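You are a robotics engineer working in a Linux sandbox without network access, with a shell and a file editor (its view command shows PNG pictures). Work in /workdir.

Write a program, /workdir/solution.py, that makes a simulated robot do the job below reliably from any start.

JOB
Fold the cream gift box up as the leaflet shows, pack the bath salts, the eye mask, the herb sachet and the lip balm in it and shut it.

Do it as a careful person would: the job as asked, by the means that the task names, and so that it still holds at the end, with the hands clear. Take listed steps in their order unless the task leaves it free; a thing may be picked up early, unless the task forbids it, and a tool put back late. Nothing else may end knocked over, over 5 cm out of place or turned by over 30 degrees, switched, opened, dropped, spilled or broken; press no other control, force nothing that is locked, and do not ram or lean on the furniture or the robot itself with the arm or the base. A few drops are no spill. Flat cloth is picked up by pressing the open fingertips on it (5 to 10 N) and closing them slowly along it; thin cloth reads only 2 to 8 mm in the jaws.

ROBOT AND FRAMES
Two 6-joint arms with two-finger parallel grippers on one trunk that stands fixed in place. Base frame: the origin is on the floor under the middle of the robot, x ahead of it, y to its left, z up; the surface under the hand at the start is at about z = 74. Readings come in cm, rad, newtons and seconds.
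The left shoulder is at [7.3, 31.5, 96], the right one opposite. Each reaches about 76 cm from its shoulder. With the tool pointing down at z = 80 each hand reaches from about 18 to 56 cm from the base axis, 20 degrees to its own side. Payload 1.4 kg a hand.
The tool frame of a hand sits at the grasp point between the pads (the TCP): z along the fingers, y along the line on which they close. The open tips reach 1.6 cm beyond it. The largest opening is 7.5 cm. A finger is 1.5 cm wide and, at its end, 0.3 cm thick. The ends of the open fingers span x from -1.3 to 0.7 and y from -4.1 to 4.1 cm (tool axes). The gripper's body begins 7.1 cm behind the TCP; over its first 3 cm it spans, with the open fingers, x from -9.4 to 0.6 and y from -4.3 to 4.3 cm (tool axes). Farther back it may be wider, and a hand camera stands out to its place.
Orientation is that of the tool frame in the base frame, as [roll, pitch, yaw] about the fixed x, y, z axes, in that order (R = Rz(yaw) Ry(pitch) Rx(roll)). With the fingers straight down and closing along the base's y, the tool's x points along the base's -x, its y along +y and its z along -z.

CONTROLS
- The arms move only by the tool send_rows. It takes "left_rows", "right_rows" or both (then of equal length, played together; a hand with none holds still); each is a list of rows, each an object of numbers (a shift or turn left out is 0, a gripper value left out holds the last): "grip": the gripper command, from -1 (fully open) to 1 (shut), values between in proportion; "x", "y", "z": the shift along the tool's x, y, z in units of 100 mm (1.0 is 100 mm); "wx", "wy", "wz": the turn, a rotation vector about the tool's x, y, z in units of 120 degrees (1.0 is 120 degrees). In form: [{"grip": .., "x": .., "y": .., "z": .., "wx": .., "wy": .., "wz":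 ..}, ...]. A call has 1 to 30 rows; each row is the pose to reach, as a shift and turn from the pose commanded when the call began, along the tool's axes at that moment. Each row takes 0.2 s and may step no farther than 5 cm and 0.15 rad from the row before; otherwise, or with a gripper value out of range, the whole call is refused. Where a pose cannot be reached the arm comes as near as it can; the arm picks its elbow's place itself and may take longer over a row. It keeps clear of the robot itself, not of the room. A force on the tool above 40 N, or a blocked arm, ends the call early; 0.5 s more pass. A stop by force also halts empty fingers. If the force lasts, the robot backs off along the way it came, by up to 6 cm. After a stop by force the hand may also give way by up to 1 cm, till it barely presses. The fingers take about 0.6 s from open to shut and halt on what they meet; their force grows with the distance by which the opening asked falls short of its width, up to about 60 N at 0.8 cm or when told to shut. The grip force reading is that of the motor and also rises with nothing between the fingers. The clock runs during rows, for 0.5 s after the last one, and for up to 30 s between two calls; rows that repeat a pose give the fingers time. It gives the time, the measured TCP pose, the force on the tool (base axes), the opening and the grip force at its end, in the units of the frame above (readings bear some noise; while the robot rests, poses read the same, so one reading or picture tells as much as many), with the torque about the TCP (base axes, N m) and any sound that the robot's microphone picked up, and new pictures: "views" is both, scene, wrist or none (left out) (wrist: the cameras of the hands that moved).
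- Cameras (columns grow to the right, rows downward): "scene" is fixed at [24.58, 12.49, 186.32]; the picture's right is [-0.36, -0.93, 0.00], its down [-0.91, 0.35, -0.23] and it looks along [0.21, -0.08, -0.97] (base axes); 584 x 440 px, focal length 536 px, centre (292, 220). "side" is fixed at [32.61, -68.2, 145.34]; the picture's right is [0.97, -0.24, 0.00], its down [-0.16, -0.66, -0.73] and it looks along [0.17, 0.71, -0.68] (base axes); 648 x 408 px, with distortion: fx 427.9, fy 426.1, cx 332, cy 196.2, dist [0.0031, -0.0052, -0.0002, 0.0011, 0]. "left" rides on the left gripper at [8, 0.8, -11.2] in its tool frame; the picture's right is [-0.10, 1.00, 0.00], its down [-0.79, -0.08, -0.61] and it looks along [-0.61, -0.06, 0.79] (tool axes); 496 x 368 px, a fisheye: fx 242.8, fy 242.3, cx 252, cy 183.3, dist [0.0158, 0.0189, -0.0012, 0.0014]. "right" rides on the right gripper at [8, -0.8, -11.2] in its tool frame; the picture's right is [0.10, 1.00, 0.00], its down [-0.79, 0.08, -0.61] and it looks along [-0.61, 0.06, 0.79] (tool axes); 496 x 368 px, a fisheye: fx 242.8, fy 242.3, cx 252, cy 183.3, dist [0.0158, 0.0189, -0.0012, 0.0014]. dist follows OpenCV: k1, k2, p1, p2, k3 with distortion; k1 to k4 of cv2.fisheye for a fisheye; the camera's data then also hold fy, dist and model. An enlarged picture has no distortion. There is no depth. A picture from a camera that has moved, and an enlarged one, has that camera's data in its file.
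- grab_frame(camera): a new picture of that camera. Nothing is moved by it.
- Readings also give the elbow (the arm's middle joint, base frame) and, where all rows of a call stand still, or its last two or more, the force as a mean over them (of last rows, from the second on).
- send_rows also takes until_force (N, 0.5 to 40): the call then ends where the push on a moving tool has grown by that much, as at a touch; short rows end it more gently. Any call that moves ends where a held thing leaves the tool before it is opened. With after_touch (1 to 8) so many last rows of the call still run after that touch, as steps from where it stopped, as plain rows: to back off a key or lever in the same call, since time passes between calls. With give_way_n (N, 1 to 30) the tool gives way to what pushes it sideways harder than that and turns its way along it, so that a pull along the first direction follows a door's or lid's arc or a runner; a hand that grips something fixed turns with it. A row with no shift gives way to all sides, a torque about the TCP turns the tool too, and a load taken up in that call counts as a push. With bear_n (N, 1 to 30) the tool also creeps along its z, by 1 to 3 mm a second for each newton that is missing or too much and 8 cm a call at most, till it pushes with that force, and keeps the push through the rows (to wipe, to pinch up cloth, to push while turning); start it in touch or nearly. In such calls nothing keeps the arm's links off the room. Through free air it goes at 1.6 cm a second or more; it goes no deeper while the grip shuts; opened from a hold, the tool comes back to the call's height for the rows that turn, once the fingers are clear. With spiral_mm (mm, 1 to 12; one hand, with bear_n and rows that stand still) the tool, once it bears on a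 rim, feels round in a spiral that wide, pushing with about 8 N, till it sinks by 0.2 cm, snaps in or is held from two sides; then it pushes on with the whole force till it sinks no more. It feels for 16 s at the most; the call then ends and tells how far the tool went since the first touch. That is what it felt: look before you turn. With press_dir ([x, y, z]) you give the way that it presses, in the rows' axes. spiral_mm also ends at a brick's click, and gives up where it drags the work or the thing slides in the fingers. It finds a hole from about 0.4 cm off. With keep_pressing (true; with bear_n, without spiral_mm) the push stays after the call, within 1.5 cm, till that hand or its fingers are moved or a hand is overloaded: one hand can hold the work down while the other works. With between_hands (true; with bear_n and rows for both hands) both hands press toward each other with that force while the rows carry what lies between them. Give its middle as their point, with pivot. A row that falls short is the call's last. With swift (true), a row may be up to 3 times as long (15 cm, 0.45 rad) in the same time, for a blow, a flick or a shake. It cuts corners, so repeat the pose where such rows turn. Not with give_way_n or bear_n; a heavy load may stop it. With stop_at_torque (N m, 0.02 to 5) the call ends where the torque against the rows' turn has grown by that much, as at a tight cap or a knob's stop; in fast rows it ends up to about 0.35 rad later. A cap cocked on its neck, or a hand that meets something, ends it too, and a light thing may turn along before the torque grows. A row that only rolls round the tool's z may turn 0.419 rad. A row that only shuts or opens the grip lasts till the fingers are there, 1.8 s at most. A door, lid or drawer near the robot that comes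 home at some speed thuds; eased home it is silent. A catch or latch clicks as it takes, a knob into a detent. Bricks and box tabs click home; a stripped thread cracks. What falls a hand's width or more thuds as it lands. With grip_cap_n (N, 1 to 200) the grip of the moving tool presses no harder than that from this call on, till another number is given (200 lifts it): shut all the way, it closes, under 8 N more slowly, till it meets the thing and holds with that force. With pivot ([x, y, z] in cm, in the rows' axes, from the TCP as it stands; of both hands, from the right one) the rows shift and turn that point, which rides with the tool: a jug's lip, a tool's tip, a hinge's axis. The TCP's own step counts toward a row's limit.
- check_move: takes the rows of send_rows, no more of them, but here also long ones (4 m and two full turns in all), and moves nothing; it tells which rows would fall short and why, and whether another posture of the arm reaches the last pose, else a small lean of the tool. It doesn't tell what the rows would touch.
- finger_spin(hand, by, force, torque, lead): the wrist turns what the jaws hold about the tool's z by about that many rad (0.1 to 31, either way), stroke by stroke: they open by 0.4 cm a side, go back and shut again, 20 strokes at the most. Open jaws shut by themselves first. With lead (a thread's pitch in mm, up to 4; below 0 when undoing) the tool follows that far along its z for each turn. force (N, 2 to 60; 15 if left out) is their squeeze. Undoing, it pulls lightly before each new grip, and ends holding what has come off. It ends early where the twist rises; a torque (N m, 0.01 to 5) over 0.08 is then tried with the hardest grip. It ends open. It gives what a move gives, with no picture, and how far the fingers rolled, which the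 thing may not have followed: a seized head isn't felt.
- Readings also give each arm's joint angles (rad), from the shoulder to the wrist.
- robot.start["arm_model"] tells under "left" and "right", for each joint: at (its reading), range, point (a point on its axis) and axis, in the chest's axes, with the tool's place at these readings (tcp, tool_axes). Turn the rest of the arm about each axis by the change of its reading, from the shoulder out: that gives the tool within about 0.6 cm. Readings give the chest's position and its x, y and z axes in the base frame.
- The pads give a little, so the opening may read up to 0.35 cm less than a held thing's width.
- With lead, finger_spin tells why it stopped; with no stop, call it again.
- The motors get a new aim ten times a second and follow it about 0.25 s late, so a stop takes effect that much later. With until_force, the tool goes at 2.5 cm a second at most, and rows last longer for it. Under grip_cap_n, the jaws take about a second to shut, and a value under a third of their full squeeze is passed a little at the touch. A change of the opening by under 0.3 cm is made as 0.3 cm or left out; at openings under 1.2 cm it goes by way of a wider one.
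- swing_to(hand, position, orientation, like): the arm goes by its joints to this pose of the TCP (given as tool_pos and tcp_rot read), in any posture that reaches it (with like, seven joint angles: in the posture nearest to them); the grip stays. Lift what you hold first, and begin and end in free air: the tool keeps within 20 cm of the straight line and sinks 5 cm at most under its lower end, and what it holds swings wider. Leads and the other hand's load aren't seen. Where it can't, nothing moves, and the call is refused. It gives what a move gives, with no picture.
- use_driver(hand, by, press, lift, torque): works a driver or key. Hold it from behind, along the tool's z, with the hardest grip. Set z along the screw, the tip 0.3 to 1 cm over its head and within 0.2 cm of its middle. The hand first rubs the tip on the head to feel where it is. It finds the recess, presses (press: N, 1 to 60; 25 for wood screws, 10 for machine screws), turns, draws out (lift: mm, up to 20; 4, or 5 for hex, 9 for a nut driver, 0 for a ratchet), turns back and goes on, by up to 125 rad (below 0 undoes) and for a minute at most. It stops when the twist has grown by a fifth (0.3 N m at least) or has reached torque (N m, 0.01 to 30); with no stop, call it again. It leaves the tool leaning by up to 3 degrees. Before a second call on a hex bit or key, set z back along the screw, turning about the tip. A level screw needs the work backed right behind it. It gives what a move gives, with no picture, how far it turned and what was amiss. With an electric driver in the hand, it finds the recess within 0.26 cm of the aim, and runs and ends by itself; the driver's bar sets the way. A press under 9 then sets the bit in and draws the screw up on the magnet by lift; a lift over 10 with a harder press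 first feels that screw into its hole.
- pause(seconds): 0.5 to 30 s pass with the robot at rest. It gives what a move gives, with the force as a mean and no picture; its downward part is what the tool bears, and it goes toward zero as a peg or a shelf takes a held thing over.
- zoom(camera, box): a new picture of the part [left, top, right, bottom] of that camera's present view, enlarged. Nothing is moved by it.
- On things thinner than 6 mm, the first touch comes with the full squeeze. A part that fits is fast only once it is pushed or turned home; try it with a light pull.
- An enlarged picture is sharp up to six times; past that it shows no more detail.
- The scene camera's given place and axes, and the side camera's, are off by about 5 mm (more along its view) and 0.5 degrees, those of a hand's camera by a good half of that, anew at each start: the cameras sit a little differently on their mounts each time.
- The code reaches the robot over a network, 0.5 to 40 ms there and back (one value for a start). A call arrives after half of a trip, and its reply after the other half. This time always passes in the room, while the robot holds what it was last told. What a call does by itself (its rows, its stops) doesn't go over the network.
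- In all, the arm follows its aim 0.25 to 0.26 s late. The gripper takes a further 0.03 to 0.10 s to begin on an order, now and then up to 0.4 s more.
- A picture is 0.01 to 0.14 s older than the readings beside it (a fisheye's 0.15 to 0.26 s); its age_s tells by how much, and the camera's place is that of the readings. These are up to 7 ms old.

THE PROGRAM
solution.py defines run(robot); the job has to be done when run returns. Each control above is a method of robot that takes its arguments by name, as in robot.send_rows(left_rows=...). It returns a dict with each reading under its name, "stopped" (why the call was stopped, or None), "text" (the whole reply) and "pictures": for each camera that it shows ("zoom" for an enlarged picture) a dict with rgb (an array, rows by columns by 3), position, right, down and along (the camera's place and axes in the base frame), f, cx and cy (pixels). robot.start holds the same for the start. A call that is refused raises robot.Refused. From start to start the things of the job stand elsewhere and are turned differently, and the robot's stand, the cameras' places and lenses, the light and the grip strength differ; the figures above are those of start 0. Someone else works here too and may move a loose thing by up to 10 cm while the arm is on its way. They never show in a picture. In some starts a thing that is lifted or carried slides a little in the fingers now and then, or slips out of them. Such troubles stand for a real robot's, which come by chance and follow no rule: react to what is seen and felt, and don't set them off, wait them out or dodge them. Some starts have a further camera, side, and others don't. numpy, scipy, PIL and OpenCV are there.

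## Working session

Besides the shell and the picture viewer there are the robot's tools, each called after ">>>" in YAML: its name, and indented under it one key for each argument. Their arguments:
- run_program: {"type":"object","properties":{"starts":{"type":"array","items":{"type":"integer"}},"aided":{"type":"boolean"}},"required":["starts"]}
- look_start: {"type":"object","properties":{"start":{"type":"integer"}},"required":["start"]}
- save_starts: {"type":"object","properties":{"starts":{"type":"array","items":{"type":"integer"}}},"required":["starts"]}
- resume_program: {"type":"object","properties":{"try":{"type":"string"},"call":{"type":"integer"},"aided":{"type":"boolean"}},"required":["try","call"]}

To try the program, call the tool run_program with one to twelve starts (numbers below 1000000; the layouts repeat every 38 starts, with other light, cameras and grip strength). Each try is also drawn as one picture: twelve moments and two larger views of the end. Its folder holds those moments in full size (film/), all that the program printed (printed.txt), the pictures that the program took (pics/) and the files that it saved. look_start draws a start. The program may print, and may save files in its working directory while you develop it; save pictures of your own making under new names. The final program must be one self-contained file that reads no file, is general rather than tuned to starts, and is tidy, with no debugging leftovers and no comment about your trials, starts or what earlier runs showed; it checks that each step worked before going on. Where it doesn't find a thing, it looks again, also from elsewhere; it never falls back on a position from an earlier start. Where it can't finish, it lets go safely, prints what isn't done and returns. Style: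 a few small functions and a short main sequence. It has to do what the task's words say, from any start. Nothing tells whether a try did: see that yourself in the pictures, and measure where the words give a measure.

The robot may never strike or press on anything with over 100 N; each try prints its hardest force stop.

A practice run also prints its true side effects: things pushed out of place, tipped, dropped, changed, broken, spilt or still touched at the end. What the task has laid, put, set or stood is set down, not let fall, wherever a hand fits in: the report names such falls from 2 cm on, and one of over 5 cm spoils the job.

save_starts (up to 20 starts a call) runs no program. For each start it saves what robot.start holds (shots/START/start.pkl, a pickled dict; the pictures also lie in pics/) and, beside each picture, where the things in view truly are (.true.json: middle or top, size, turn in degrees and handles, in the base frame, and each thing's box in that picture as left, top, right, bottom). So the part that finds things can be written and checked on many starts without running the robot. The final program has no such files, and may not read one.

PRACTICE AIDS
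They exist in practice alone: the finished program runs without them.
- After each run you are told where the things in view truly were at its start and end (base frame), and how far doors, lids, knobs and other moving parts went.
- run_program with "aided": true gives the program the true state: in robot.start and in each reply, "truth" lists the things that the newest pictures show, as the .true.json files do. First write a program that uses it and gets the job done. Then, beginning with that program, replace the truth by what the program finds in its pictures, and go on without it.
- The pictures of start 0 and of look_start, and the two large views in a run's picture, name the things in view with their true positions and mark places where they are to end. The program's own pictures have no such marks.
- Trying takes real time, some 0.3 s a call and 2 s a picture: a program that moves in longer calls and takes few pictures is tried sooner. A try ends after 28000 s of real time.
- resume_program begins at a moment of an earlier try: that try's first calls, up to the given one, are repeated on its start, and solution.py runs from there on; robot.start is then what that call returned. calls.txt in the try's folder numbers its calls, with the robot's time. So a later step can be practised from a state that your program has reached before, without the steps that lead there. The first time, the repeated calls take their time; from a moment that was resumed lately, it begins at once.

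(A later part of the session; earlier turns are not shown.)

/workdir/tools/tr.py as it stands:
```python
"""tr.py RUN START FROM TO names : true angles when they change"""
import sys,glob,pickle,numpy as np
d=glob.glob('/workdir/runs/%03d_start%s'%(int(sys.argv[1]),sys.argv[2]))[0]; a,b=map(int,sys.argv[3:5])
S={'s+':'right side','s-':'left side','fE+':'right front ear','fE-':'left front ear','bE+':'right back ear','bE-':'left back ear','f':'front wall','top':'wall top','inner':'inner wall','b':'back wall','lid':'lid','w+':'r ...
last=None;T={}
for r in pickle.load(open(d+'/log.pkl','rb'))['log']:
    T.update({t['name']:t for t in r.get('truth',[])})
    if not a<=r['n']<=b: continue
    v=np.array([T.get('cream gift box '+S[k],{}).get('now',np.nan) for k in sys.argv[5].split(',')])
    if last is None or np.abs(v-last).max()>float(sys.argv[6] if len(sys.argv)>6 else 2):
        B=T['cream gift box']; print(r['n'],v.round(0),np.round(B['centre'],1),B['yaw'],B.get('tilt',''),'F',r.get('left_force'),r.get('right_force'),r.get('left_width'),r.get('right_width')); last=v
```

```bash
cd /workdir && cat src/place.py src/m1.py src/m2.py && cat old/pack_pinch_c13.py | sed -n '/shutting/,$p' && python3 tools/tr.py 090 49 653 999 b,lid,flap,s+,s- 1.5 | head -60
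```

```text
# ---------------------------------------------------------------- putting the box where the hands have room

EASY = 4.0          # a plan that costs less is good enough
DRAG_FORCE = 8.0


@contextmanager
def supposing(work, place):
    """Lets the box stand elsewhere, in thought."""
    index, real = work.belief.index["box"], work.belief["box"]
    work.belief.x[index] = place
    yield
    work.belief.x[index] = real


def clearance(work, points, place):
    """The least by which the card is clear of things and of the trunk, and its middle behind the table's edge."""
    points = carry(placed(place), points)
    return min(gap_between(np.pad(points, ((0, 0), (0, 1))), work.things) - 1.5, points[:, 0].min() - TRUNK_FRONT - 1.5,
               points[:, 0].mean() - work.edge - 3, place[0] - work.edge - 4)


def walls_up(work):
    return [name for name in SIDES if work.belief.angles[name] > 60]


def free_places(work, liked):
    """Places to which the box can be slid, those near the one liked or its mirror image first. A flat blank keeps its turn."""
    here, points, places = work.belief["box"], work.card(), []
    for more, (x, y, yaw) in ((0, liked), (5, (liked[0], -liked[1], 180 - liked[2]))):
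        turns = np.radians(yaw + np.arange(-45, 46, 15)) if walls_up(work) else here[3:]
        for ahead, aside, turned in product(max(-3, work.edge + 4.2 - x) + np.arange(0, 19, 3), range(-24, 13, 4), turns):
            cost = more + np.hypot(ahead, aside / 2) + 8 * (1 - np.cos(turned - np.radians(yaw))) ** 0.5
            places.append((cost, x + ahead, y + aside, here[2], here[3] + (turned - here[3] + np.pi) % (2 * np.pi) - np.pi))
    least = min(clearance(work, points, here) - 0.3, 0)
    return (place for place in np.array(sorted(places))[:, 1:] if clearance(work, points, place) > 0
            and all(clearance(work, points, on_way) > least for on_way in np.linspace(here, place, 12)))


def holds(work):
    """Ways to take hold of the box, with their cost: jaws on a side wall, or else a finger on the floor."""
    now = work.belief.angles
    if walls_up(work):
        return [(abs(spot) / 20 + (slant / 30) ** 2, wall_hold(name, 86, spot, slant, camera))
                for name, spot, slant, camera in product(walls_up(work), WALL_SPOTS, (0, -20, 20), (1, -1))]
    return [((tilt / 50) ** 2 + np.hypot(*spot) / 30, Step(rigid(lean(way, tilt, way + camera), [*spot, CARD]), 0.0, now, -np.eye(3), DRAG_FORCE))
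            for spot, way, tilt, camera in product(((0, 0), (0, -5), (0, 5), (5, 0)), range(0, 360, 45), (8, 25), (0, 90, -90))]


def slide(work, place):
    """Slides the box towards a place, as far as one hand can with one hold."""
    here, gripped = work.belief["box"], bool(walls_up(work))

    def cost(option, budget):
        arm, step, part = option
        total = 0.0
        for at in np.linspace(here + part * (place - here), here, 4):
            with supposing(work, at):
                total = max(total, stroke_cost(work, arm, [step, drawn_back(step)], PANELS)[0])
            if total > min(budget, UNFIT):
                return np.inf
        return total

    best, _ = cheapest([(so_far + 6 * (1 - part), (arm, step, part)) for so_far, step in holds(work)
                        for arm in work.arms for part in (1.0, 0.6, 0.3)], cost)
    if not best:
        raise Trouble("no hand can move the box")
    arm, step, part = best
    park(work, arm.partner)
    travel(work, arm, work.belief.box @ drawn_back(step).pose, 3.5 * gripped)
    aim(work, arm)
    here = work.belief["box"]
    arm.move(work.belief.box @ step.pose, pace=1.0)
    push = np.zeros(3) if gripped else DRAG_FORCE * (0.5 * unit((place - here)[:3] * [1, 1, 0]) - UP)
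    arm.grip(0, hold=1) if gripped else arm.press(push * UP)
    held, start = inverse(work.belief.box) @ arm.goal, arm.pose
    arm.follow([arm.wanted] * 2, push=push)
    arm.move(*[placed(at) @ held for at in np.linspace(here, here + part * (place - here), 9)[1:]], pace=1.2, push=push, hold=2)
    end = arm.goal[:3, 3] + start[:3, 3] - carry(work.belief.box, held[:3, 3])
    for _ in range(2):
        arm.shift(np.clip(end - arm.pose[:3, 3], -1.5, 1.5) * [1, 1, 0], pace=0.5, push=push)
    box = arm.pose @ inverse(start) @ work.belief.box
    turned = rotvec(box[:3, :3] @ work.belief.box[:3, :3].T)[2] * gripped
    work.belief.assume("box", [*box[:2, 3], here[2], here[3] + turned], [1.0, 1.0, 0.05, 0.06])
    arm.grip(3.0, hold=1) if gripped else arm.follow([arm.wanted] * 3)
    arm.move(arm.goal @ rigid(np.eye(3), -4 * UP), pace=1.5)
    look(work, arm)
    return part == 1


def bring(work, place):
    let_go(work)
    for attempt in range(5):
        if slide(work, place):
            return
    raise Trouble("the box doesn't get to its place")


def with_room(work, liked, plan):
    """plan() gives a cost and what is to be done; if that is too awkward where the box stands, the box is moved first."""
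    for attempt in range(4):
        cost, *found = plan()
        if cost < EASY * (1 + attempt) and cost < UNFIT:
            return found
        let_go(work)
        tried = []
        for place in islice(free_places(work, liked), 60):
            with supposing(work, place):
                tried.append((plan()[0], place))
            if tried[-1][0] < 0.75 * EASY + len(tried) / 15:
                break
        lowest, place = min(tried, key=lambda pair: pair[0], default=(np.inf, None))
        if lowest < min(cost - 1, UNFIT):
            bring(work, place)
        elif cost < UNFIT:
            return plan()[1:]
    raise Trouble("the hands find no room for it")
TODO=[('survey',survey),('ready',get_ready),('sides',fold_sides),('ears',fold_ears),('up',fold_front),('front',roll_front),('back',fold_back),('lid',fold_lid),('pack',pack),('shut',shut)]
def run(robot): steps_run(robot,TODO)
TODO=[('pack',pack),('shut',shut)]
def run(robot):
    global ONCE
    ONCE=True; steps_run(robot,TODO)
# ---------------------------------------------------------------- shutting

FRONT = ("front", "top", "inner", "front ear+", "front ear-")
PINCH = 0.2         # the opening that folds the tuck flap flat against the lid
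TUCKED = 104        # the angle at which it then stays


def lid_step(option, back, lid, flap, reach, roll, width, load=0.0):
    """A finger lies behind the lid and reaches so far down from its end. Open jaws straddle that end and the tuck flap."""
    spot, camera, pitch = option
    angles, rolled = {"back": back, "lid": lid, "flap": flap}, turn([1, 0, 0], roll)
    panel = folded(angles)["lid"]
    tip = carry(panel, [spot, 27.6, 0 if width else -0.2]) - reach * turn([1, 0, 0], max(roll, back + lid - 90)) @ UP
    R = rolled @ turn([0, 1, 0], pitch) @ frame(-UP, [camera, 0, 0])
    return Step(rigid(R, tip - rolled[:, 1] * width / 2), width, angles, panel[:3, :3], load)


def pinching_steps(now, option):
    """The jaws close aslant, so that the flap's edge need not slide on the pad."""
    stops = [(now["back"], now["lid"], now["flap"], 5.2, -20, OPEN), (59, 60, now["flap"], 4.6, -20, OPEN),
             (56, 58, 172, 4.2, 24, PINCH), (36, 42, TUCKED, 4.2, -12, OPEN), (25, 34, TUCKED, 4.2, -20, OPEN)]
    steps = [lid_step(option, *row) for row in stages(*stops, by=10)]
    return [step._replace(pose=shifted(step.pose, by)) for step, by in ((steps[0], [0, 3.8, 6]), (steps[0], [0, 1.6, 0]),
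                                                                        *product(steps, [0]), (steps[-1], [0, 3.8, 6]))]


def closing_steps(now, option):
    """Shut fingers push close to the hinge first: the wings clear the ears only once the back wall is upright."""
    total = now["back"] + now["lid"]
    stops = [(now["back"], now["lid"], 12.0, min(total - 117, -25), 0)]
    stops += [stop for stop in ((58, 40, 12.0, -32, 4), (91, 46, 12.0, -25, 6), (91, 65, 11.0, -25, 6), (90, 80, 8.0, -20, 5), (90, 91, 5.0, -20, 6))
              if stop[0] + stop[1] > min(total, 175)]
    steps = [lid_step(option, back, lid, TUCKED, reach, roll, 0.0, load) for back, lid, reach, roll, load in stages(*stops, by=4)]
    return [steps[0]._replace(pose=shifted(steps[0].pose, steps[0].axes @ [0, 2, -2])), *steps]


def choose_stop(work, arm, steps, others):
    """Shut fingers before the front wall, leaning away from it; the box would slide off otherwise."""
    options = [((pitch / 30) ** 2 + abs(spot - steps[0].pose[0, 3]) / 3 + roll / 100,
                rigid(turn([1, 0, 0], roll) @ turn([0, 1, 0], pitch) @ frame(-UP, [camera, 0, 0]), [spot, -8.1, 3.3]))
               for spot, camera, roll, pitch in product((0, -2, 2), (1, -1), (35, 45, 57), (0, -20, 20, -35, 35))]
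    return cheapest(options, lambda pose, _: stroke_cost(work, arm, [Step(pose, 0.0, {})], FRONT, others)[0])


def go_to_lid(work, make_steps):
    """One hand backs the box and the other comes to the first of the steps. Returns that arm and the steps."""
    def keys(option):
        steps = make_steps(work.belief.angles, option)
        return steps[::-3] + steps[:2]

    options = [((pitch / 25) ** 2 + abs(spot) / 5, (spot, camera, pitch)) for spot, camera, pitch in product((0, -2, 2), (1, -1), (0, 12, -12, 24, -24))]
    arm, option, stop = with_room(work, FOR_SHUTTING, lambda: share_out(work, options, keys, ("back", "lid", "flap"), choose_stop))
    stand_back(work, arm)
    travel(work, arm.partner, work.belief.box @ shifted(stop, [0, -1.8, 0]), 0)
    aim(work, arm.partner)
    arm.partner.move(work.belief.box @ stop, pace=0.4)
    first = make_steps(work.belief.angles, option)[0]
    travel(work, arm, work.belief.box @ first.pose, first.width)
    aim(work, arm)
    return arm, make_steps(work.belief.angles, option)


def pinch_flap(work):
    """Folds the tuck flap under, so that it passes behind the front wall."""
    arm, steps = go_to_lid(work, pinching_steps)
    poses, (flat,) = [work.belief.box @ step.pose for step in steps], peaks(steps, ["flap"])
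    wide = next(k for k, step in enumerate(steps) if step.width < OPEN)
    work.expected = {"back": 25, "lid": 34}
    arm.move(*poses[:wide], pace=1.0)
    arm.move(*poses[wide:flat + 1], pace=1.0, width=(OPEN, PINCH), hold=15)
    work.note(arm, steps[flat], np.array([arm.width]))
    pinched = 0.35 < arm.width < 1.4
    arm.move(*poses[flat + 1:-3], pace=1.0, width=(PINCH, OPEN))
    arm.move(*poses[-3:], pace=1.2)
    look(work, arm)
    if not pinched:
        raise Trouble("the jaws miss the tuck flap")
    work.belief.assume("flap", TUCKED, 0.2)


def shut(work):
    if work.belief.angles["flap"] < 95:
        pinch_flap(work)
    arm, steps = go_to_lid(work, closing_steps)
    work.expected = {"back": 48, "lid": 40}
    if sweep(work, arm, steps, stuck=2.5) and arm.lack[2] > -1.2:
        arm.press(work.turned([0, -3, -12]))
        work.robot.pause(seconds=CREEP)
        work.note(arm, steps[-1], arm.force)
        work.expected = {"back": 88, "lid": 92}
    arm.follow([arm.q] * 3)
    arm.shift(work.turned([0, 8, 7]), pace=1.0)
    inspect(work)
    if work.belief.angles["back"] + work.belief.angles["lid"] < 172:
        raise Trouble("the lid doesn't stay shut")
654 [16. nan 78. 89. 89.] [37.2 -9.8 74.1] 180.0 0 F [-1.0, 0.9, 2.5] [-0.3, 0.6, 0.7] 0.0 2.52
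```

```bash
cd /workdir && cat tools/tr.py && cat tools/mk.py && cat src/dev.py
```

```text
"""tr.py RUN START FROM TO names : true angles when they change"""
import sys,glob,pickle,numpy as np
d=glob.glob('/workdir/runs/%03d_start%s'%(int(sys.argv[1]),sys.argv[2]))[0]; a,b=map(int,sys.argv[3:5])
S={'s+':'right side','s-':'left side','fE+':'right front ear','fE-':'left front ear','bE+':'right back ear','bE-':'left back ear','f':'front wall','top':'wall top','inner':'inner wall','b':'back wall','lid':'lid','w+':'right lid wing','w-':'left lid wing','flap':'lid flap'}
last=None;T={}
for r in pickle.load(open(d+'/log.pkl','rb'))['log']:
    T.update({t['name']:t for t in r.get('truth',[])})
    if not a<=r['n']<=b: continue
    v=np.array([T.get('cream gift box '+S[k],{}).get('now',np.nan) for k in sys.argv[5].split(',')])
    if last is None or np.abs(v-last).max()>float(sys.argv[6] if len(sys.argv)>6 else 2):
        B=T['cream gift box']; print(r['n'],v.round(0),np.round(B['centre'],1),B['yaw'],B.get('tilt',''),'F',r.get('left_force'),r.get('right_force'),r.get('left_width'),r.get('right_width')); last=v
"""mk.py main.py [until] [run from]"""
import sys,glob,pickle,base64,py_compile,os
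mods=os.environ.get('MODS','kin model cam est see arm body plan watch fold place pack').split()
a=sys.argv[1:]+[None]*4
src=''.join(open(f'/workdir/src/{m}.py').read() for m in mods)+open('/workdir/src/dev.py').read()+'\n'+open('/workdir/src/'+a[0]).read()
state=None
if a[2]:
    r=a[2].split(':'); d=sorted(glob.glob('/workdir/runs/%03d_'%int(r[0])+('start'+r[1] if r[1:] else '*')))[0]; m=pickle.load(open(d+'/log.pkl','rb'))['marks'][a[3]]
    if len(m['x'])<60 and os.path.exists(d+'/states.pkl'):
        S=pickle.load(open(d+'/states.pkl','rb')); m['x'],m['P']=S[max(k for k in S if k<=m['n'])]
    state=base64.b64encode(pickle.dumps(m)); print(os.path.basename(d),'call',m['n'])
open('/workdir/solution.py','w').write(src+f'\nUNTIL={a[1]!r}\nFROM={a[3]!r}\nSTATE={state!r}\n'); py_compile.compile('/workdir/solution.py',doraise=True)


import copy, pickle, base64, time, os
ONCE=False
np.set_printoptions(precision=2,suppress=True,linewidth=170)
SHORT={'right side':'side+','left side':'side-','right front ear':'front ear+','left front ear':'front ear-','right back ear':'back ear+','left back ear':'back ear-','front wall':'front','wall top':'top','inner wall':'inner','back wall':'back','lid':'lid','right lid wing':'wing+','left lid wing':'wing-','lid flap':'flap'}
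import builtins
def print(*a,**k):
    if STATE!='dry': builtins.print(*a,file=open('notes.txt','a'))
    if STATE=='dry' or not str(a[0]).startswith('  '): builtins.print(*a,**k)
class Spy:
    def __init__(s,robot): s.r=robot; s.start=robot.start; s.T={}; s.n=0; s.log=[]; s.Refused=robot.Refused; s.clock=0; s.note(robot.start)
    def note(s,r):
        s.now={t['name']:t for t in r.get('truth',[])}; s.T.update(s.now); s.clock=r.get('clock',s.clock); s.last=r
        if 'cream gift box lid' in s.now and 'cream gift box back wall' not in s.now and 'cream gift box back wall' in s.T:
            b=s.T['cream gift box']; p=turn(UP,-b['yaw'])@(np.array(s.now['cream gift box lid']['pivot'])-b['centre']); s.T['cream gift box back wall']=dict(s.T['cream gift box back wall'],now=np.degrees(np.arctan2(p[2]-.05,p[1]-7.91)))
        for k,v in r.items():
            if any(w in k for w in('sound','heard','micro','click','thud','out of reach')) or k=='stopped' and v: print('  !!',s.n,k,v)
        if re.search('click|thud|crack',r.get('text','')): print('  !! text',s.n,[l for l in r['text'].split('\n') if re.search('click|thud|crack',l)])
        s.log.append({'n':s.n,**{k:v for k,v in r.items() if k not in('pictures','text')}})
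    def __getattr__(s,name):
        def f(**kw):
            r=getattr(s.r,name)(**kw); s.n+=1; s.note(r); return r
        return f
    def angles(s,T=None): return {SHORT[n[15:]]:t['now'] for n,t in (T or s.now).items() if 'now' in t and n[15:] in SHORT}
def brief(d): return ' '.join(f"{k.replace(' ear','E').replace('front','f').replace('back','b').replace('side','s')}={v:.0f}" for k,v in d.items() if abs(v)>.5)
def true_edge(start):
    t=next(t for t in start['truth'] if t['name']=='cream gift box'); return EDGES[min(EDGES,key=lambda k:np.hypot(k[0]-t['centre'][0],k[1]-t['centre'][1]))]
class Dev(Work):
    verbose=True
    def __init__(s,robot):
        Work.__init__(s,Spy(robot)); s.views=[]; s.marks={}; s.t0=time.time()
        if STATE and STATE!='dry':
            d=pickle.loads(base64.b64decode(STATE)); s.belief.x,s.belief.P,s.robot.n,s.robot.T=d['x'],d['P'],d['n'],d['T']
            for a,v in zip(s.arms,d['arms']): a.__dict__.update(v)
            s.__dict__.update(d['more']); s.holder=next((a for a in s.arms if a.hand==d['holder']),None)
    def state(s):
        more={k:copy.copy(v) for k,v in s.__dict__.items() if k in('edge','gifts','board','packed','things','tints','expected')}; more['scene']={k:v for k,v in s.scene.items() if k!='rgb'}
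        return dict(holder=s.holder and s.holder.hand,x=s.belief.x.copy(),P=s.belief.P.copy(),n=s.robot.n,T=dict(s.robot.T),arms=[{k:v for k,v in a.__dict__.items() if k not in('robot','belief','partner')} for a in s.arms],more=more)
    def errors(s,names=()):
        t=s.robot.T.get('cream gift box')
        if not t: return brief(s.belief.angles)
        A=s.robot.angles(s.robot.T); B=s.belief.angles; e=s.belief['box'][:2]-t['centre'][:2]
        return f"off {e[0]:.1f} {e[1]:.1f} {(np.degrees(s.belief['box'][3])-t['yaw']+180)%360-180:.1f} "+' '.join(f"{brief({k:1})[:-2]}={B[k]:.0f}({A[k]:.0f})" for k in A if k in names or abs(A[k]-B[k])>4)
    def mark(s,name):
        s.marks[name]=s.state(); s.save()
        print(f'== {name} {s.robot.n} t={s.robot.clock:.0f}'); print('  ==',f'real {time.time()-s.t0:.0f} cpu {time.process_time():.0f}',s.belief['box'][[0,1,3]]*[1,1,57.3],s.errors(),'|',brief(s.robot.angles(s.robot.T)))
    def save(s): pickle.dump(dict(log=s.robot.log,marks=s.marks,views=s.views,joints=JOINTS),open('log.pkl','wb'))
    def local(s,a): return carry(inverse(s.belief.box),a.pose[:3,3])
    def note(s,arm,step,force):
        if s.verbose:
            A=s.robot.angles(s.robot.T); print('    ',s.robot.n,' '.join(f"{v:.0f}>{A.get(k,np.nan):.0f}" for k,v in step.angles.items()),*([f"| s {A.get('side+',np.nan):.0f} {A.get('side-',np.nan):.0f} e {A.get('front ear+',np.nan):.0f} {A.get('front ear-',np.nan):.0f} w {arm.width}"] if 'inner' in step.angles else []),s.local(arm),'lack',s.belief.box[:3,:3].T@arm.lack,'F',force.round(1))
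    def true_gift(s,name): t=s.robot.T.get(name,dict(centre=[0,0,0],yaw=0)); return np.array([*t['centre'],np.radians(t['yaw'])])
def after(name,report):
    f=globals()[name]
    def g(*a,**k): r=f(*a,**k); report(r,*a); return r
    globals()[name]=g
W=None; SHARES=[]
after('seen',lambda v,w,pic,arm=None:w.views.append(dict(w.state(),hand=arm and arm.hand,pic={k:v for k,v in pic.items() if k!='rgb'},jpg=None if STATE=='dry' else cv2.imencode('.jpg',pic['rgb'],[cv2.IMWRITE_JPEG_QUALITY,93,cv2.IMWRITE_JPEG_SAMPLING_FACTOR,cv2.IMWRITE_JPEG_SAMPLING_FACTOR_444])[1])))
after('fit_box',lambda r,v:SHARES.append(round(float(r),2)))
_locate=locate
def locate(w,views):
    arm=views[-1].arm; was=arm and w.local(arm); SHARES.clear(); r=_locate(w,views); print('  locate',w.robot.n,SHARES,f'moved {r:.1f}',*([arm.hand,w.local(arm)-was] if arm else []),w.errors()); return r
_look=look
def look(w,arm=None,away=False): e=w.expected; _look(w,arm,away); print('  look',w.robot.n,'expected',brief(e),'|',w.errors(e))
after('find_gift',lambda r,v,name,g:W and print('  gift',W.robot.n,name,v.name,np.array(v.area),r if r is None else (r-W.true_gift(name)+[0,0,0,np.pi/2])%[1e9,1e9,1e9,np.pi]*[0,0,0,57.3]+[*(r-W.true_gift(name))[:3],-90]))
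after('find_in_hand',lambda r,v,name,held:W and print('  in hand',name,'seen',r[:3,3],r[:3,2],'planned',held[:3,3],held[:3,2],'true',(inverse(placed(W.true_gift(name)))@v.arm.pose)[:3,3],W.robot.T.get(name,{}).get('tilt')))
def true_box(w): t=w.robot.T.get('cream gift box',dict(centre=[0,0],yaw=0)); return placed([*t['centre'][:2],74,np.radians(t['yaw'])])
after('room_beside',lambda r,w,name:print('  room',name,f'{r:.1f}',carry(inverse(w.belief.box),w.gifts[name][:3]),'true',carry(inverse(true_box(w)),w.true_gift(name)[:3]),w.robot.T.get(name,{}).get('tilt')))


_share=share_out
def share_out(*a):
    t=time.time(); c,*p=_share(*a)
    if c<UNFIT: print(f'  plan {c:.1f} at',a[0].belief['box'][[0,1,3]]*[1,1,57.3],p[0].hand,p[1],'pin',*(['stay'] if p[2] is None else [p[2][:2,3],(-p[2][:3,2]).round(2),p[2][:3,0].round(1)]),f'{time.time()-t:.1f}s')
    return c,*p
_slide=slide
def slide(work,place):
    r=_slide(work,place); print('  slid',r,place*[1,1,1,57.3],work.belief['box']*[1,1,1,57.3]); return r
def steps_run(robot,todo):
    global W
    W=w=Dev(robot); names=[n for n,_ in todo]
    try:
        for name,f in todo[names.index(FROM)+1 if FROM else 0:]:
            (f(w) if ONCE else persist(w,f)); w.mark(name)
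            if name==UNTIL: break
    except Trouble as e: print('TROUBLE',e); w.mark('trouble')
    finally: w.save()


def explain(work,hand,q,width,others=()):
    B=arm_balls(hand,q,width); g=gaps_to_panels(B,work.panels({})); k=np.unravel_index(g.argmin(),g.shape)
    return f"margin {np.minimum(q-JOINT_LOW,JOINT_HIGH-q)} panel {list(PANELS)[k[0]]} ball {k[1]} {g.min():.1f} table {(B[:,2]-B[:,3]-TABLE).min():.1f} things {gap_between(B,work.things):.1f} trunk {gaps_to_ledge(B[:-LINKS],1,TRUNK_FRONT,TRUNK_TOP).min():.1f} other {[round(gap_between(B[:-4],o),1) for o in others]}"
_travel=travel
def travel(work,arm,pose,*a):
    try: _travel(work,arm,pose,*a)
    except Trouble as e:
        if 'clear way' in str(e):
            for T in(arm.goal,pose): print('   ',T[:3,3],explain(work,arm.hand,joints_for(arm.hand,T),arm.width,[bulk(arm.partner)]))
        raise

_play=Arm.play; JOINTS=[]
def play(a,steps,**o):
    before=joints_for(a.hand,a.read_pose); _play(a,steps,**o)
    JOINTS.append((a.robot.n,a.hand,before,joints_for(a.hand,a.read_pose),joints_for(a.hand,a.aim),a.wanted,a.lead,a.push,a.force))
Arm.play=play
EDGES={(47.1, -4.6): 29.6, (46.4, -1.6): 24.6, (36.0, -15.1): 23.8, (48.0, -33.9): 28.6, (52.8, -7.5): 32.8, (42.6, -17.1): 23.8, (40.0, -19.8): 23.4, (51.0, -16.0): 29.2, (29.3, -6.5): 13.6, (49.5, -14.8): 26.4, (42.8, -19.5): 14.4, (33.0, -10.9): 18.2, (45.4, -19.2): 29.4, (43.2, -8.8): 29.6, (35.9, -18.1): 19.8, (41.4, -5.6): 14.2, (45.7, -14.6): 34.0, (38.4, -18.6): 24.2, (46.5, -20.7): 34.0, (48.1, -12.8): 27.8, (42.8, -7.9): 26.8, (43.5, -28.6): 27.2, (43.4, -2.5): 27.8, (53.4, -23.9): 33.8, (53.6, -25.0): 38.4, (38.9, -16.5): 19.0, (51.0, -20.1): 33.6, (35.2, -18.2): 19.6, (47.2, -3.9): 28.8, (35.6, -18.7): 22.2, (47.5, -8.5): 24.8, (52.5, -17.9): 29.0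, (41.0, -9.7): 24.4, (45.6, -23.3): 29.0, (43.6, -20.2): 23.6, (42.0, -22.7): 23.8, (46.5, -4.2): 33.4, (34.3, -6.1): 19.6}
```

```bash
cd /workdir && ls runs/090_start49 runs/090_start49/film && ls runs | tail -20
```

```text
runs/090_start49:
calls.txt
film
film.png
log.pkl
notes.txt
pics
printed.txt
solution.py

runs/090_start49/film:
00_1143s.png
01_1143s.png
02_1143s.png
03_1215s.png
04_1215s.png
05_1215s.png
06_1215s.png
07_1215s.png
08_1215s.png
09_1247s.png
10_1247s.png
11_1247s.png
083_start0
083_start16
083_start19
083_start2
083_start32
083_start5
083_start8
083_start9
084_start38
084_start40
084_start47
084_start49
084_start56
084_start57
085_start49
086_start49
087_start49
088_start49
089_start49
090_start49
```

```bash
cd /workdir && cut -c1-150 runs/090_start49/notes.txt | head -70; python3 tools/tr.py 090 49 653 999 b,flap,s+,s- 1.5 | head -40
```

```text
  plan 0.5 at [ 37.22 -10.03 179.73] right (0, 1, 12) pin [ 0.  -8.1] [-0.   -0.77  0.64] [1. 0. 0.] 0.4s
  locate 656 [0.99, 0.99] moved 0.0 left [-0.12 -0.    0.15] off 0.0 -0.3 -0.2 
  locate 660 [0.99, 0.77] moved 0.0 right [-0.08  0.09 -0.14] off 0.0 -0.2 -0.3 
     661 16>16 32>31 78>78 [ 0.09 17.28  3.38] lack [-0.09 -0.02 -0.01] F [0. 0. 0.]
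     662 16>17 32>31 78>78 [ 0.13 14.47  3.21] lack [-0.13 -0.04  0.01] F [-0.  -0.1  0. ]
     663 20>22 33>31 78>78 [ 0.05 14.15  3.77] lack [-0.05  0.04 -0.08] F [ 0.  -0.1  0.5]
     664 24>26 34>32 78>78 [ 0.01 13.88  4.2 ] lack [-0.01  0.02 -0.07] F [-0.  -0.2  0.8]
     665 27>28 35>35 78>78 [ 0.01 13.59  4.52] lack [-0.01 -0.    0.04] F [ 0.  -0.2  1.2]
     666 31>34 36>36 78>78 [ 0.01 13.11  5.17] lack [-0.01  0.13 -0.22] F [ 0.  -0.1  1.6]
     667 35>38 37>37 78>78 [ 0.05 12.69  5.49] lack [-0.05  0.17 -0.17] F [-0.  -0.4  1.9]
     668 39>42 39>39 78>78 [ 0.06 12.16  5.86] lack [-0.06  0.3  -0.19] F [ 0.  -0.6  2.3]
     669 43>46 40>41 78>78 [ 0.06 11.72  6.18] lack [-0.06  0.32 -0.2 ] F [ 0.  -0.7  2.7]
     670 47>49 41>43 78>78 [ 0.06 11.26  6.4 ] lack [-0.06  0.34 -0.15] F [ 0.  -0.9  3.1]
     671 50>52 42>46 78>78 [ 0.06 10.75  6.6 ] lack [-0.06  0.39 -0.1 ] F [-0.  -1.   3.5]
     672 54>56 43>48 78>78 [ 0.57 10.14  6.77] lack [-0.57  0.52 -0.06] F [ 0.  -1.   3.9]
     673 58>61 44>48 78>78 [0.57 9.6  6.94] lack [-0.57  0.56 -0.06] F [-0.  -1.   4.3]
     674 62>63 45>50 78>78 [0.58 9.21 7.11] lack [-0.58  0.48 -0.08] F [-0.  -1.2  4.5]
     675 65>66 45>52 78>78 [0.6  8.79 7.08] lack [-0.6   0.42  0.06] F [-0.  -1.4  4.7]
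     676 69>69 46>52 78>78 [0.47 8.34 7.19] lack [-0.47  0.38  0.03] F [-0.  -1.3  4.9]
     677 73>73 47>52 78>78 [0.41 7.9  7.21] lack [-0.41  0.33  0.05] F [-0.  -1.3  5. ]
     678 76>76 47>53 78>78 [0.4  7.39 7.21] lack [-0.4   0.34  0.06] F [-0.  -1.2  5.2]
     679 80>80 48>53 78>78 [0.42 6.92 7.17] lack [-0.42  0.32  0.07] F [ 0.  -1.2  5.4]
     680 84>83 49>53 78>78 [0.4  6.59 7.13] lack [-0.4   0.16  0.06] F [-0.  -1.3  5.5]
     681 87>88 49>53 78>78 [0.36 5.96 6.97] lack [-0.36  0.31  0.12] F [-0.  -1.1  5.7]
     682 91>90 50>60 78>78 [0.4  5.43 6.54] lack [-0.4   0.36  0.42] F [-0.  -1.1  5.9]
     683 91>90 53>61 78>78 [0.4  5.38 6.52] lack [-0.4   0.01  0.53] F [-0.  -0.9  5.5]
     684 92>90 55>65 78>78 [0.41 5.29 6.34] lack [-0.41 -0.31  0.75] F [-0.   0.1  5.1]
     685 92>90 58>67 78>78 [0.38 4.87 6.43] lack [-0.38 -0.31  0.69] F [-0.   1.8  4.6]
     686 91>90 61>62 78>78 [0.4 2.6 8. ] lack [-0.4   0.66 -0.27] F [-0.   2.9  3.7]
     687 90>90 63>62 78>78 [0.37 2.15 8.21] lack [-0.37 -0.21  0.06] F [-0.   0.4  2.9]
     688 89>90 66>64 78>78 [0.36 0.73 8.66] lack [-0.36 -0.17  0.08] F [-0.   0.8  2.2]
  locate 691 [0.93, 0.97] moved 0.4 left [0.07 0.22 0.05] off -0.0 -0.2 0.1 bE+=86(90) bE-=81(90)
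     696 89>90 65>64 78>78 [ 0.26 -7.22  9.34] lack [-0.26  0.09  0.2 ] F [0. 0. 0.]
     697 89>90 65>64 82>79 [ 0.14 -6.75  9.47] lack [-0.14 -0.21 -0.07] F [-0.  -0.5  0.9]
     698 89>90 65>64 87>84 [ 0.13 -6.6   9.3 ] lack [-0.13 -0.18 -0.03] F [0.  0.  1.8]
     699 89>89 65>66 92>88 [ 0.12 -6.34  9.15] lack [-0.12 -0.24 -0.01] F [-0.   0.3  2.6]
     700 89>90 70>71 105>83 [ 0.48 -0.31  8.01] lack [-0.48  0.64  0.2 ] F [-0.  3.  4.]
     701 89>86 70>78 100>82 [ 0.15 -5.82  8.15] lack [-0.15 -0.7  -0.42] F [0.  0.  4.1]
     702 89>86 72>78 100>83 [ 0.41 -6.24  7.02] lack [-0.41 -0.37  0.2 ] F [-0.   1.4  4.1]
     703 89>86 73>78 105>83 [ 0.49 -0.38  7.92] lack [-0.49  0.55 -0.12] F [-0.  3.  4.]
     704 89>86 73>78 110>83 [-0.03 -5.79  7.67] lack [ 0.03 -0.38 -0.76] F [ 0.  -0.   5.9]
     705 89>86 76>78 110>83 [ 0.16 -6.19  6.88] lack [-0.16 -0.06 -0.71] F [-0.   1.9  5.8]
     706 89>86 77>78 105>83 [ 0.49 -0.36  7.92] lack [-0.49  0.36 -0.67] F [0. 3. 4.]
     707 89>86 77>78 107>83 [ 0.21 -6.2   6.89] lack [-0.21 -0.22 -0.97] F [ 0.  -0.   5.4]
     708 89>86 77>78 107>83 [ 0.35 -6.51  6.07] lack [-0.35  0.1  -0.15] F [0.  2.4 5.4]
     709 89>88 80>75 107>87 [ 0.4  -6.77  5.28] lack [-0.4   0.33 -0.12] F [0.  2.2 5.5]
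     711 89>90 82>83 105>54 [ 0.38 -0.58  6.38] lack [-0.38  0.42  0.17] F [ 0. -0.  5.]
     712 89>90 86>86 105>40 [ 0.37 -0.66  6.03] lack [-0.37  0.41 -0.06] F [ 0.  -1.   5.1]
     714 90>90 88>87 105>22 [ 0.42 -0.77  5.78] lack [-0.42  0.4  -0.24] F [0. 2. 8.]
     715 90>90 92>88 105>11 [ 0.42 -0.73  5.69] lack [-0.42  0.35 -0.73] F [0.  2.  8.6]
     716 89>90 66>88 105>10 [ 0.42 -0.73  5.69] lack [-0.42  0.35 -0.73] F [-3.9 -3.3 16.5]
  locate 724 [0.87] moved 0.6 off 0.0 -0.1 -0.1 b=91(36) flap=85(34) lid=92(39)
  locate 724 [0.99] moved 0.1 off 0.0 -0.2 -0.1 flap=85(34)
  locate 727 [0.85, 0.85] moved 0.1 right [0.04 0.24 0.22] off -0.0 -0.1 -0.1 b=93(36) flap=85(34) lid=83(39)
  locate 727 [0.99, 0.88] moved 0.1 right [0.05 0.   0.01] off 0.0 -0.1 -0.2 flap=85(34)
  locate 729 [0.86, 0.8] moved 0.0 right [0.04 0.02 0.02] off 0.0 -0.1 -0.2 b=91(36) flap=85(34) lid=92(39)
  locate 729 [0.98, 0.88] moved 0.0 right [-0.01 -0.03  0.01] off 0.0 -0.1 -0.2 flap=85(34)
  look 729 expected b=88 lid=92 | off 0.0 -0.1 -0.2 b=37(36) flap=85(34) lid=38(39)
TROUBLE the lid doesn't stay shut
== trouble 729 t=1247
  == real 166 cpu 14 [ 37.12 -10.33 178.82] off 0.0 -0.1 -0.2 flap=85(34) | fE+=90 f=90 top=81 inner=98 s+=89 fE-=90 bE+=87 s-=89 b=36 flap=34 lid=39 
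654 [16. 78. 89. 89.] [37.2 -9.8 74.1] 180.0 0 F [-1.0, 0.9, 2.5] [-0.3, 0.6, 0.7] 0.0 2.52
663 [22. 78. 89. 89.] [37.2 -9.7 74.1] 180.0 0 F [-2.9, 1.8, 2.4] [2.2, -2.5, -2.1] 0.0 0.0
664 [26. 78. 89. 89.] [37.2 -9.7 74.1] 180.0 0 F [-3.4, 2.3, 2.3] [3.1, -2.8, -2.1] 0.0 0.0
665 [28. 78. 89. 89.] [37.2 -9.7 74.2] 180.0 0 F [-2.7, 2.3, 1.8] [3.0, -3.0, -2.7] 0.0 0.0
666 [34. 78. 89. 89.] [37.2 -9.7 74.1] 180.0 0 F [-2.7, 1.8, 1.8] [2.2, -2.4, -2.8] 0.0 0.0
667 [38. 78. 89. 89.] [37.2 -9.7 74.1] 179.0 0 F [-3.6, 1.6, 1.8] [2.9, -3.4, -1.8] 0.0 0.0
668 [42. 78. 89. 89.] [37.1 -9.6 74.1] 179.0 0 F [-3.1, 2.7, 2.6] [2.5, -4.1, -1.9] 0.0 0.0
669 [46. 78. 89. 89.] [37.1 -9.6 74.1] 179.0 0 F [-2.9, 2.9, 2.7] [3.7, -4.2, -2.3] 0.0 0.0
670 [49. 78. 89. 89.] [37.1 -9.6 74.1] 179.0 0 F [-2.5, 1.5, 2.3] [3.1, -3.6, -2.0] 0.0 0.0
671 [52. 78. 89. 89.] [37.1 -9.6 74.1] 179.0 0 F [-2.3, 3.1, 1.8] [1.5, -2.5, -2.0] 0.0 0.0
672 [56. 78. 89. 89.] [37.1 -9.6 74.1] 179.0 0 F [-2.3, 3.2, 2.5] [2.7, -3.7, -1.6] 0.0 0.0
673 [61. 78. 89. 89.] [37.1 -9.6 74.1] 179.0 0 F [-2.7, 2.3, 2.1] [2.2, -2.4, -2.6] 0.0 0.0
674 [63. 78. 89. 89.] [37.1 -9.6 74.1] 179.0 0 F [-2.5, 2.4, 1.6] [-0.5, -3.2, -0.8] 0.0 0.0
675 [66. 78. 89. 89.] [37.1 -9.6 74.1] 179.0 0 F [-3.6, 3.0, 1.9] [-1.5, -2.8, -1.9] 0.0 0.0
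676 [69. 78. 89. 89.] [37.2 -9.6 74.1] 179.0 0 F [-2.6, 2.8, 1.3] [-2.2, -3.3, -2.3] 0.0 0.0
677 [73. 78. 89. 89.] [37.2 -9.6 74.1] 179.0 0 F [-2.7, 2.1, 2.5] [-5.0, -2.1, -0.9] 0.0 0.0
678 [76. 78. 89. 89.] [37.2 -9.6 74.1] 179.0 0 F [-3.2, 2.6, 2.0] [-1.1, -2.5, -0.2] 0.0 0.0
679 [80. 78. 89. 89.] [37.2 -9.6 74.1] 179.0 0 F [-2.3, 2.1, 1.9] [-1.4, -1.7, -1.1] 0.0 0.0
680 [83. 78. 89. 89.] [37.2 -9.6 74.1] 179.0 0 F [-2.4, 2.1, 1.2] [-1.8, -1.4, 0.8] 0.0 0.0
681 [88. 78. 89. 89.] [37.2 -9.6 74.1] 179.0 0 F [-2.9, 1.5, 1.9] [-0.2, -3.1, 0.8] 0.0 0.0
682 [90. 78. 89. 89.] [37.2 -9.6 74.1] 179.0 0 F [-3.8, 2.6, 2.7] [-3.7, -2.9, 3.3] 0.0 0.0
698 [90. 84. 89. 89.] [37.2 -9.6 74.1] 179.0 0 F [-3.1, 3.1, 3.6] [-1.2, -2.3, -0.5] 0.0 0.0
699 [89. 88. 89. 89.] [37.2 -9.6 74.1] 179.0 0 F [-1.3, 3.4, 1.4] [-1.1, -2.6, -0.5] 0.0 0.0
700 [90. 83. 89. 89.] [37.2 -9.5 74.1] 179.0 0 F [-4.9, 4.1, 2.9] [0.3, -2.5, 2.4] 0.0 0.0
701 [86. 82. 89. 89.] [ 37.1 -10.   74.1] 179.0 0 F [-1.0, 2.3, 2.9] [0.3, -1.5, 2.6] 0.0 0.0
709 [88. 87. 89. 89.] [ 37.1 -10.2  74.1] 179.0 0 F [0.3, 6.1, 3.7] [0.8, -3.3, 8.5] 0.0 0.0
710 [90. 76. 89. 89.] [ 37.1 -10.2  74.1] 179.0 0 F [3.4, -1.1, -2.4] [1.9, -1.8, 4.3] 0.0 0.0
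711 [90. 54. 89. 89.] [ 37.1 -10.2  74.1] 179.0 0 F [2.6, -2.6, -2.9] [2.0, 1.0, 5.8] 0.0 0.0
712 [90. 40. 89. 89.] [ 37.1 -10.2  74.1] 179.0 0 F [2.8, -2.4, -2.2] [-1.3, -0.1, 10.3] 0.0 0.0
714 [90. 22. 89. 89.] [ 37.1 -10.2  74.1] 179.0 0 F [2.8, -1.8, -2.3] [1.2, -2.6, 10.8] 0.0 0.0
715 [90. 11. 89. 89.] [ 37.1 -10.2  74.1] 179.0 0 F [2.8, -1.5, -2.2] [-3.9, -3.3, 16.5] 0.0 0.0
717 [90. 26. 89. 89.] [ 37.1 -10.2  74.1] 179.0 0 F [3.1, -1.5, -1.8] [3.3, 0.2, -0.9] 0.0 0.0
718 [80. 32. 89. 89.] [ 37.1 -10.2  74.1] 179.0 0 F [3.9, -1.9, -2.6] [-0.4, -1.3, -3.7] 0.0 0.0
723 [36. 34. 89. 89.] [ 37.1 -10.2  74.1] 179.0 0 F [0.3, -0.4, 1.2] [1.1, 0.5, 2.8] 0.0 0.0
```

```bash
cd /workdir && sed -n '/^def read_creases/,$p' src/est.py | head -60; sed -n '/^class Belief/,/^class View/p' src/est.py | head -70; cat tools/sub.py
```

```text
class Belief:
    """Kalman estimate of the joints' offsets, the cameras' mounts, the box's place and its creases' angles."""

    def __init__(self):
        ends = np.cumsum([len(s) for s in SPREAD.values()])
        self.index = {name: np.arange(end - len(s), end) for (name, s), end in zip(SPREAD.items(), ends)}
        self.index.update({name: self.index["creases"][[k]] for k, name in enumerate(CREASES)})
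        self.x = np.zeros(ends[-1])
        self.P = np.diag(np.concatenate(list(SPREAD.values())) ** 2)

    def __getitem__(self, name):
        return self.x[self.index[name]]

    def assume(self, name, value, spread):
        i = self.index[name]
        self.x[i], self.P[i, :], self.P[:, i] = value, 0, 0
        self.P[i, i] = np.square(spread)

    def doubt(self, name, spread):
        self.P[self.index[name], self.index[name]] += np.square(spread)

    def stray(self, hand):
        """In a new posture, the joints' offsets are the usual ones again, within their play."""
        i, usual = self.index[hand], self.index["usual " + hand]
        self.x[i], self.P[i, :] = self.x[usual], self.P[usual, :]
        self.P[:, i] = self.P[:, usual]
        self.doubt(hand, PLAY)

    def slopes(self, predict, names):
        """The prediction, and how it changes with each of the unknowns named."""
        base = predict()
        J = np.zeros((*base.shape, len(self.x)))
        for i in np.concatenate([self.index[name] for name in names]):
            self.x[i] += 1e-4
            J[..., i] = (predict() - base) / 1e-4
            self.x[i] -= 1e-4
        return base, J

    def fuse(self, before, J, miss, noise, slack, worth=1.0):
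        """One step of a robust update of the estimate `before`. Returns the covariance that goes with it."""
        miss = miss + J @ (self.x - before)
        step, prior = self.x - before, np.linalg.inv(self.P)
        for wide in (4.0, 2.0, 1.0, 1.0):
            weight = worth / noise ** 2 / (1 + ((miss - J @ step) / (wide * np.maximum(slack, noise))) ** 2)
            P = np.linalg.inv(prior + J.T @ (J * weight[:, None]))
            step = P @ J.T @ (weight * miss)
        self.x = before + step
        return P

    def learn(self, predict, names, seen, noise):
        base, J = self.slopes(predict, names)
        spread = np.sqrt(((J @ self.P) * J).sum(1))
        self.P = self.fuse(self.x.copy(), J, seen - base, np.full(len(J), noise), spread)

    @property
    def box(self):
        return placed(self["box"])

    @property
    def angles(self):
        return dict(zip(CREASES, self["creases"]))


CREAM = (0.335, 0.015)


class View:
def sub(f,a,b,n=1):
    f='/workdir/src/'+f; s=open(f).read(); assert s.count(a)>=1 and (n==0 or s.count(a)==n),(f,a,s.count(a)); open(f,'w').write(s.replace(a,b))
def redef(f,name,text):
    """replace a top-level def/class (or append)"""
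    import re
    f='/workdir/src/'+f; s=open(f).read(); m=re.search(r'^(def|class) %s\b.*?(?=^\S|\Z)'%name,s,re.S|re.M)
    new=text.strip('\n')+'\n\n\n' if text.strip() else ''
    s=s[:m.start()]+new+s[m.end():] if m else s.rstrip('\n')+'\n\n\n'+new
    open(f,'w').write(s.rstrip('\n')+'\n')
```

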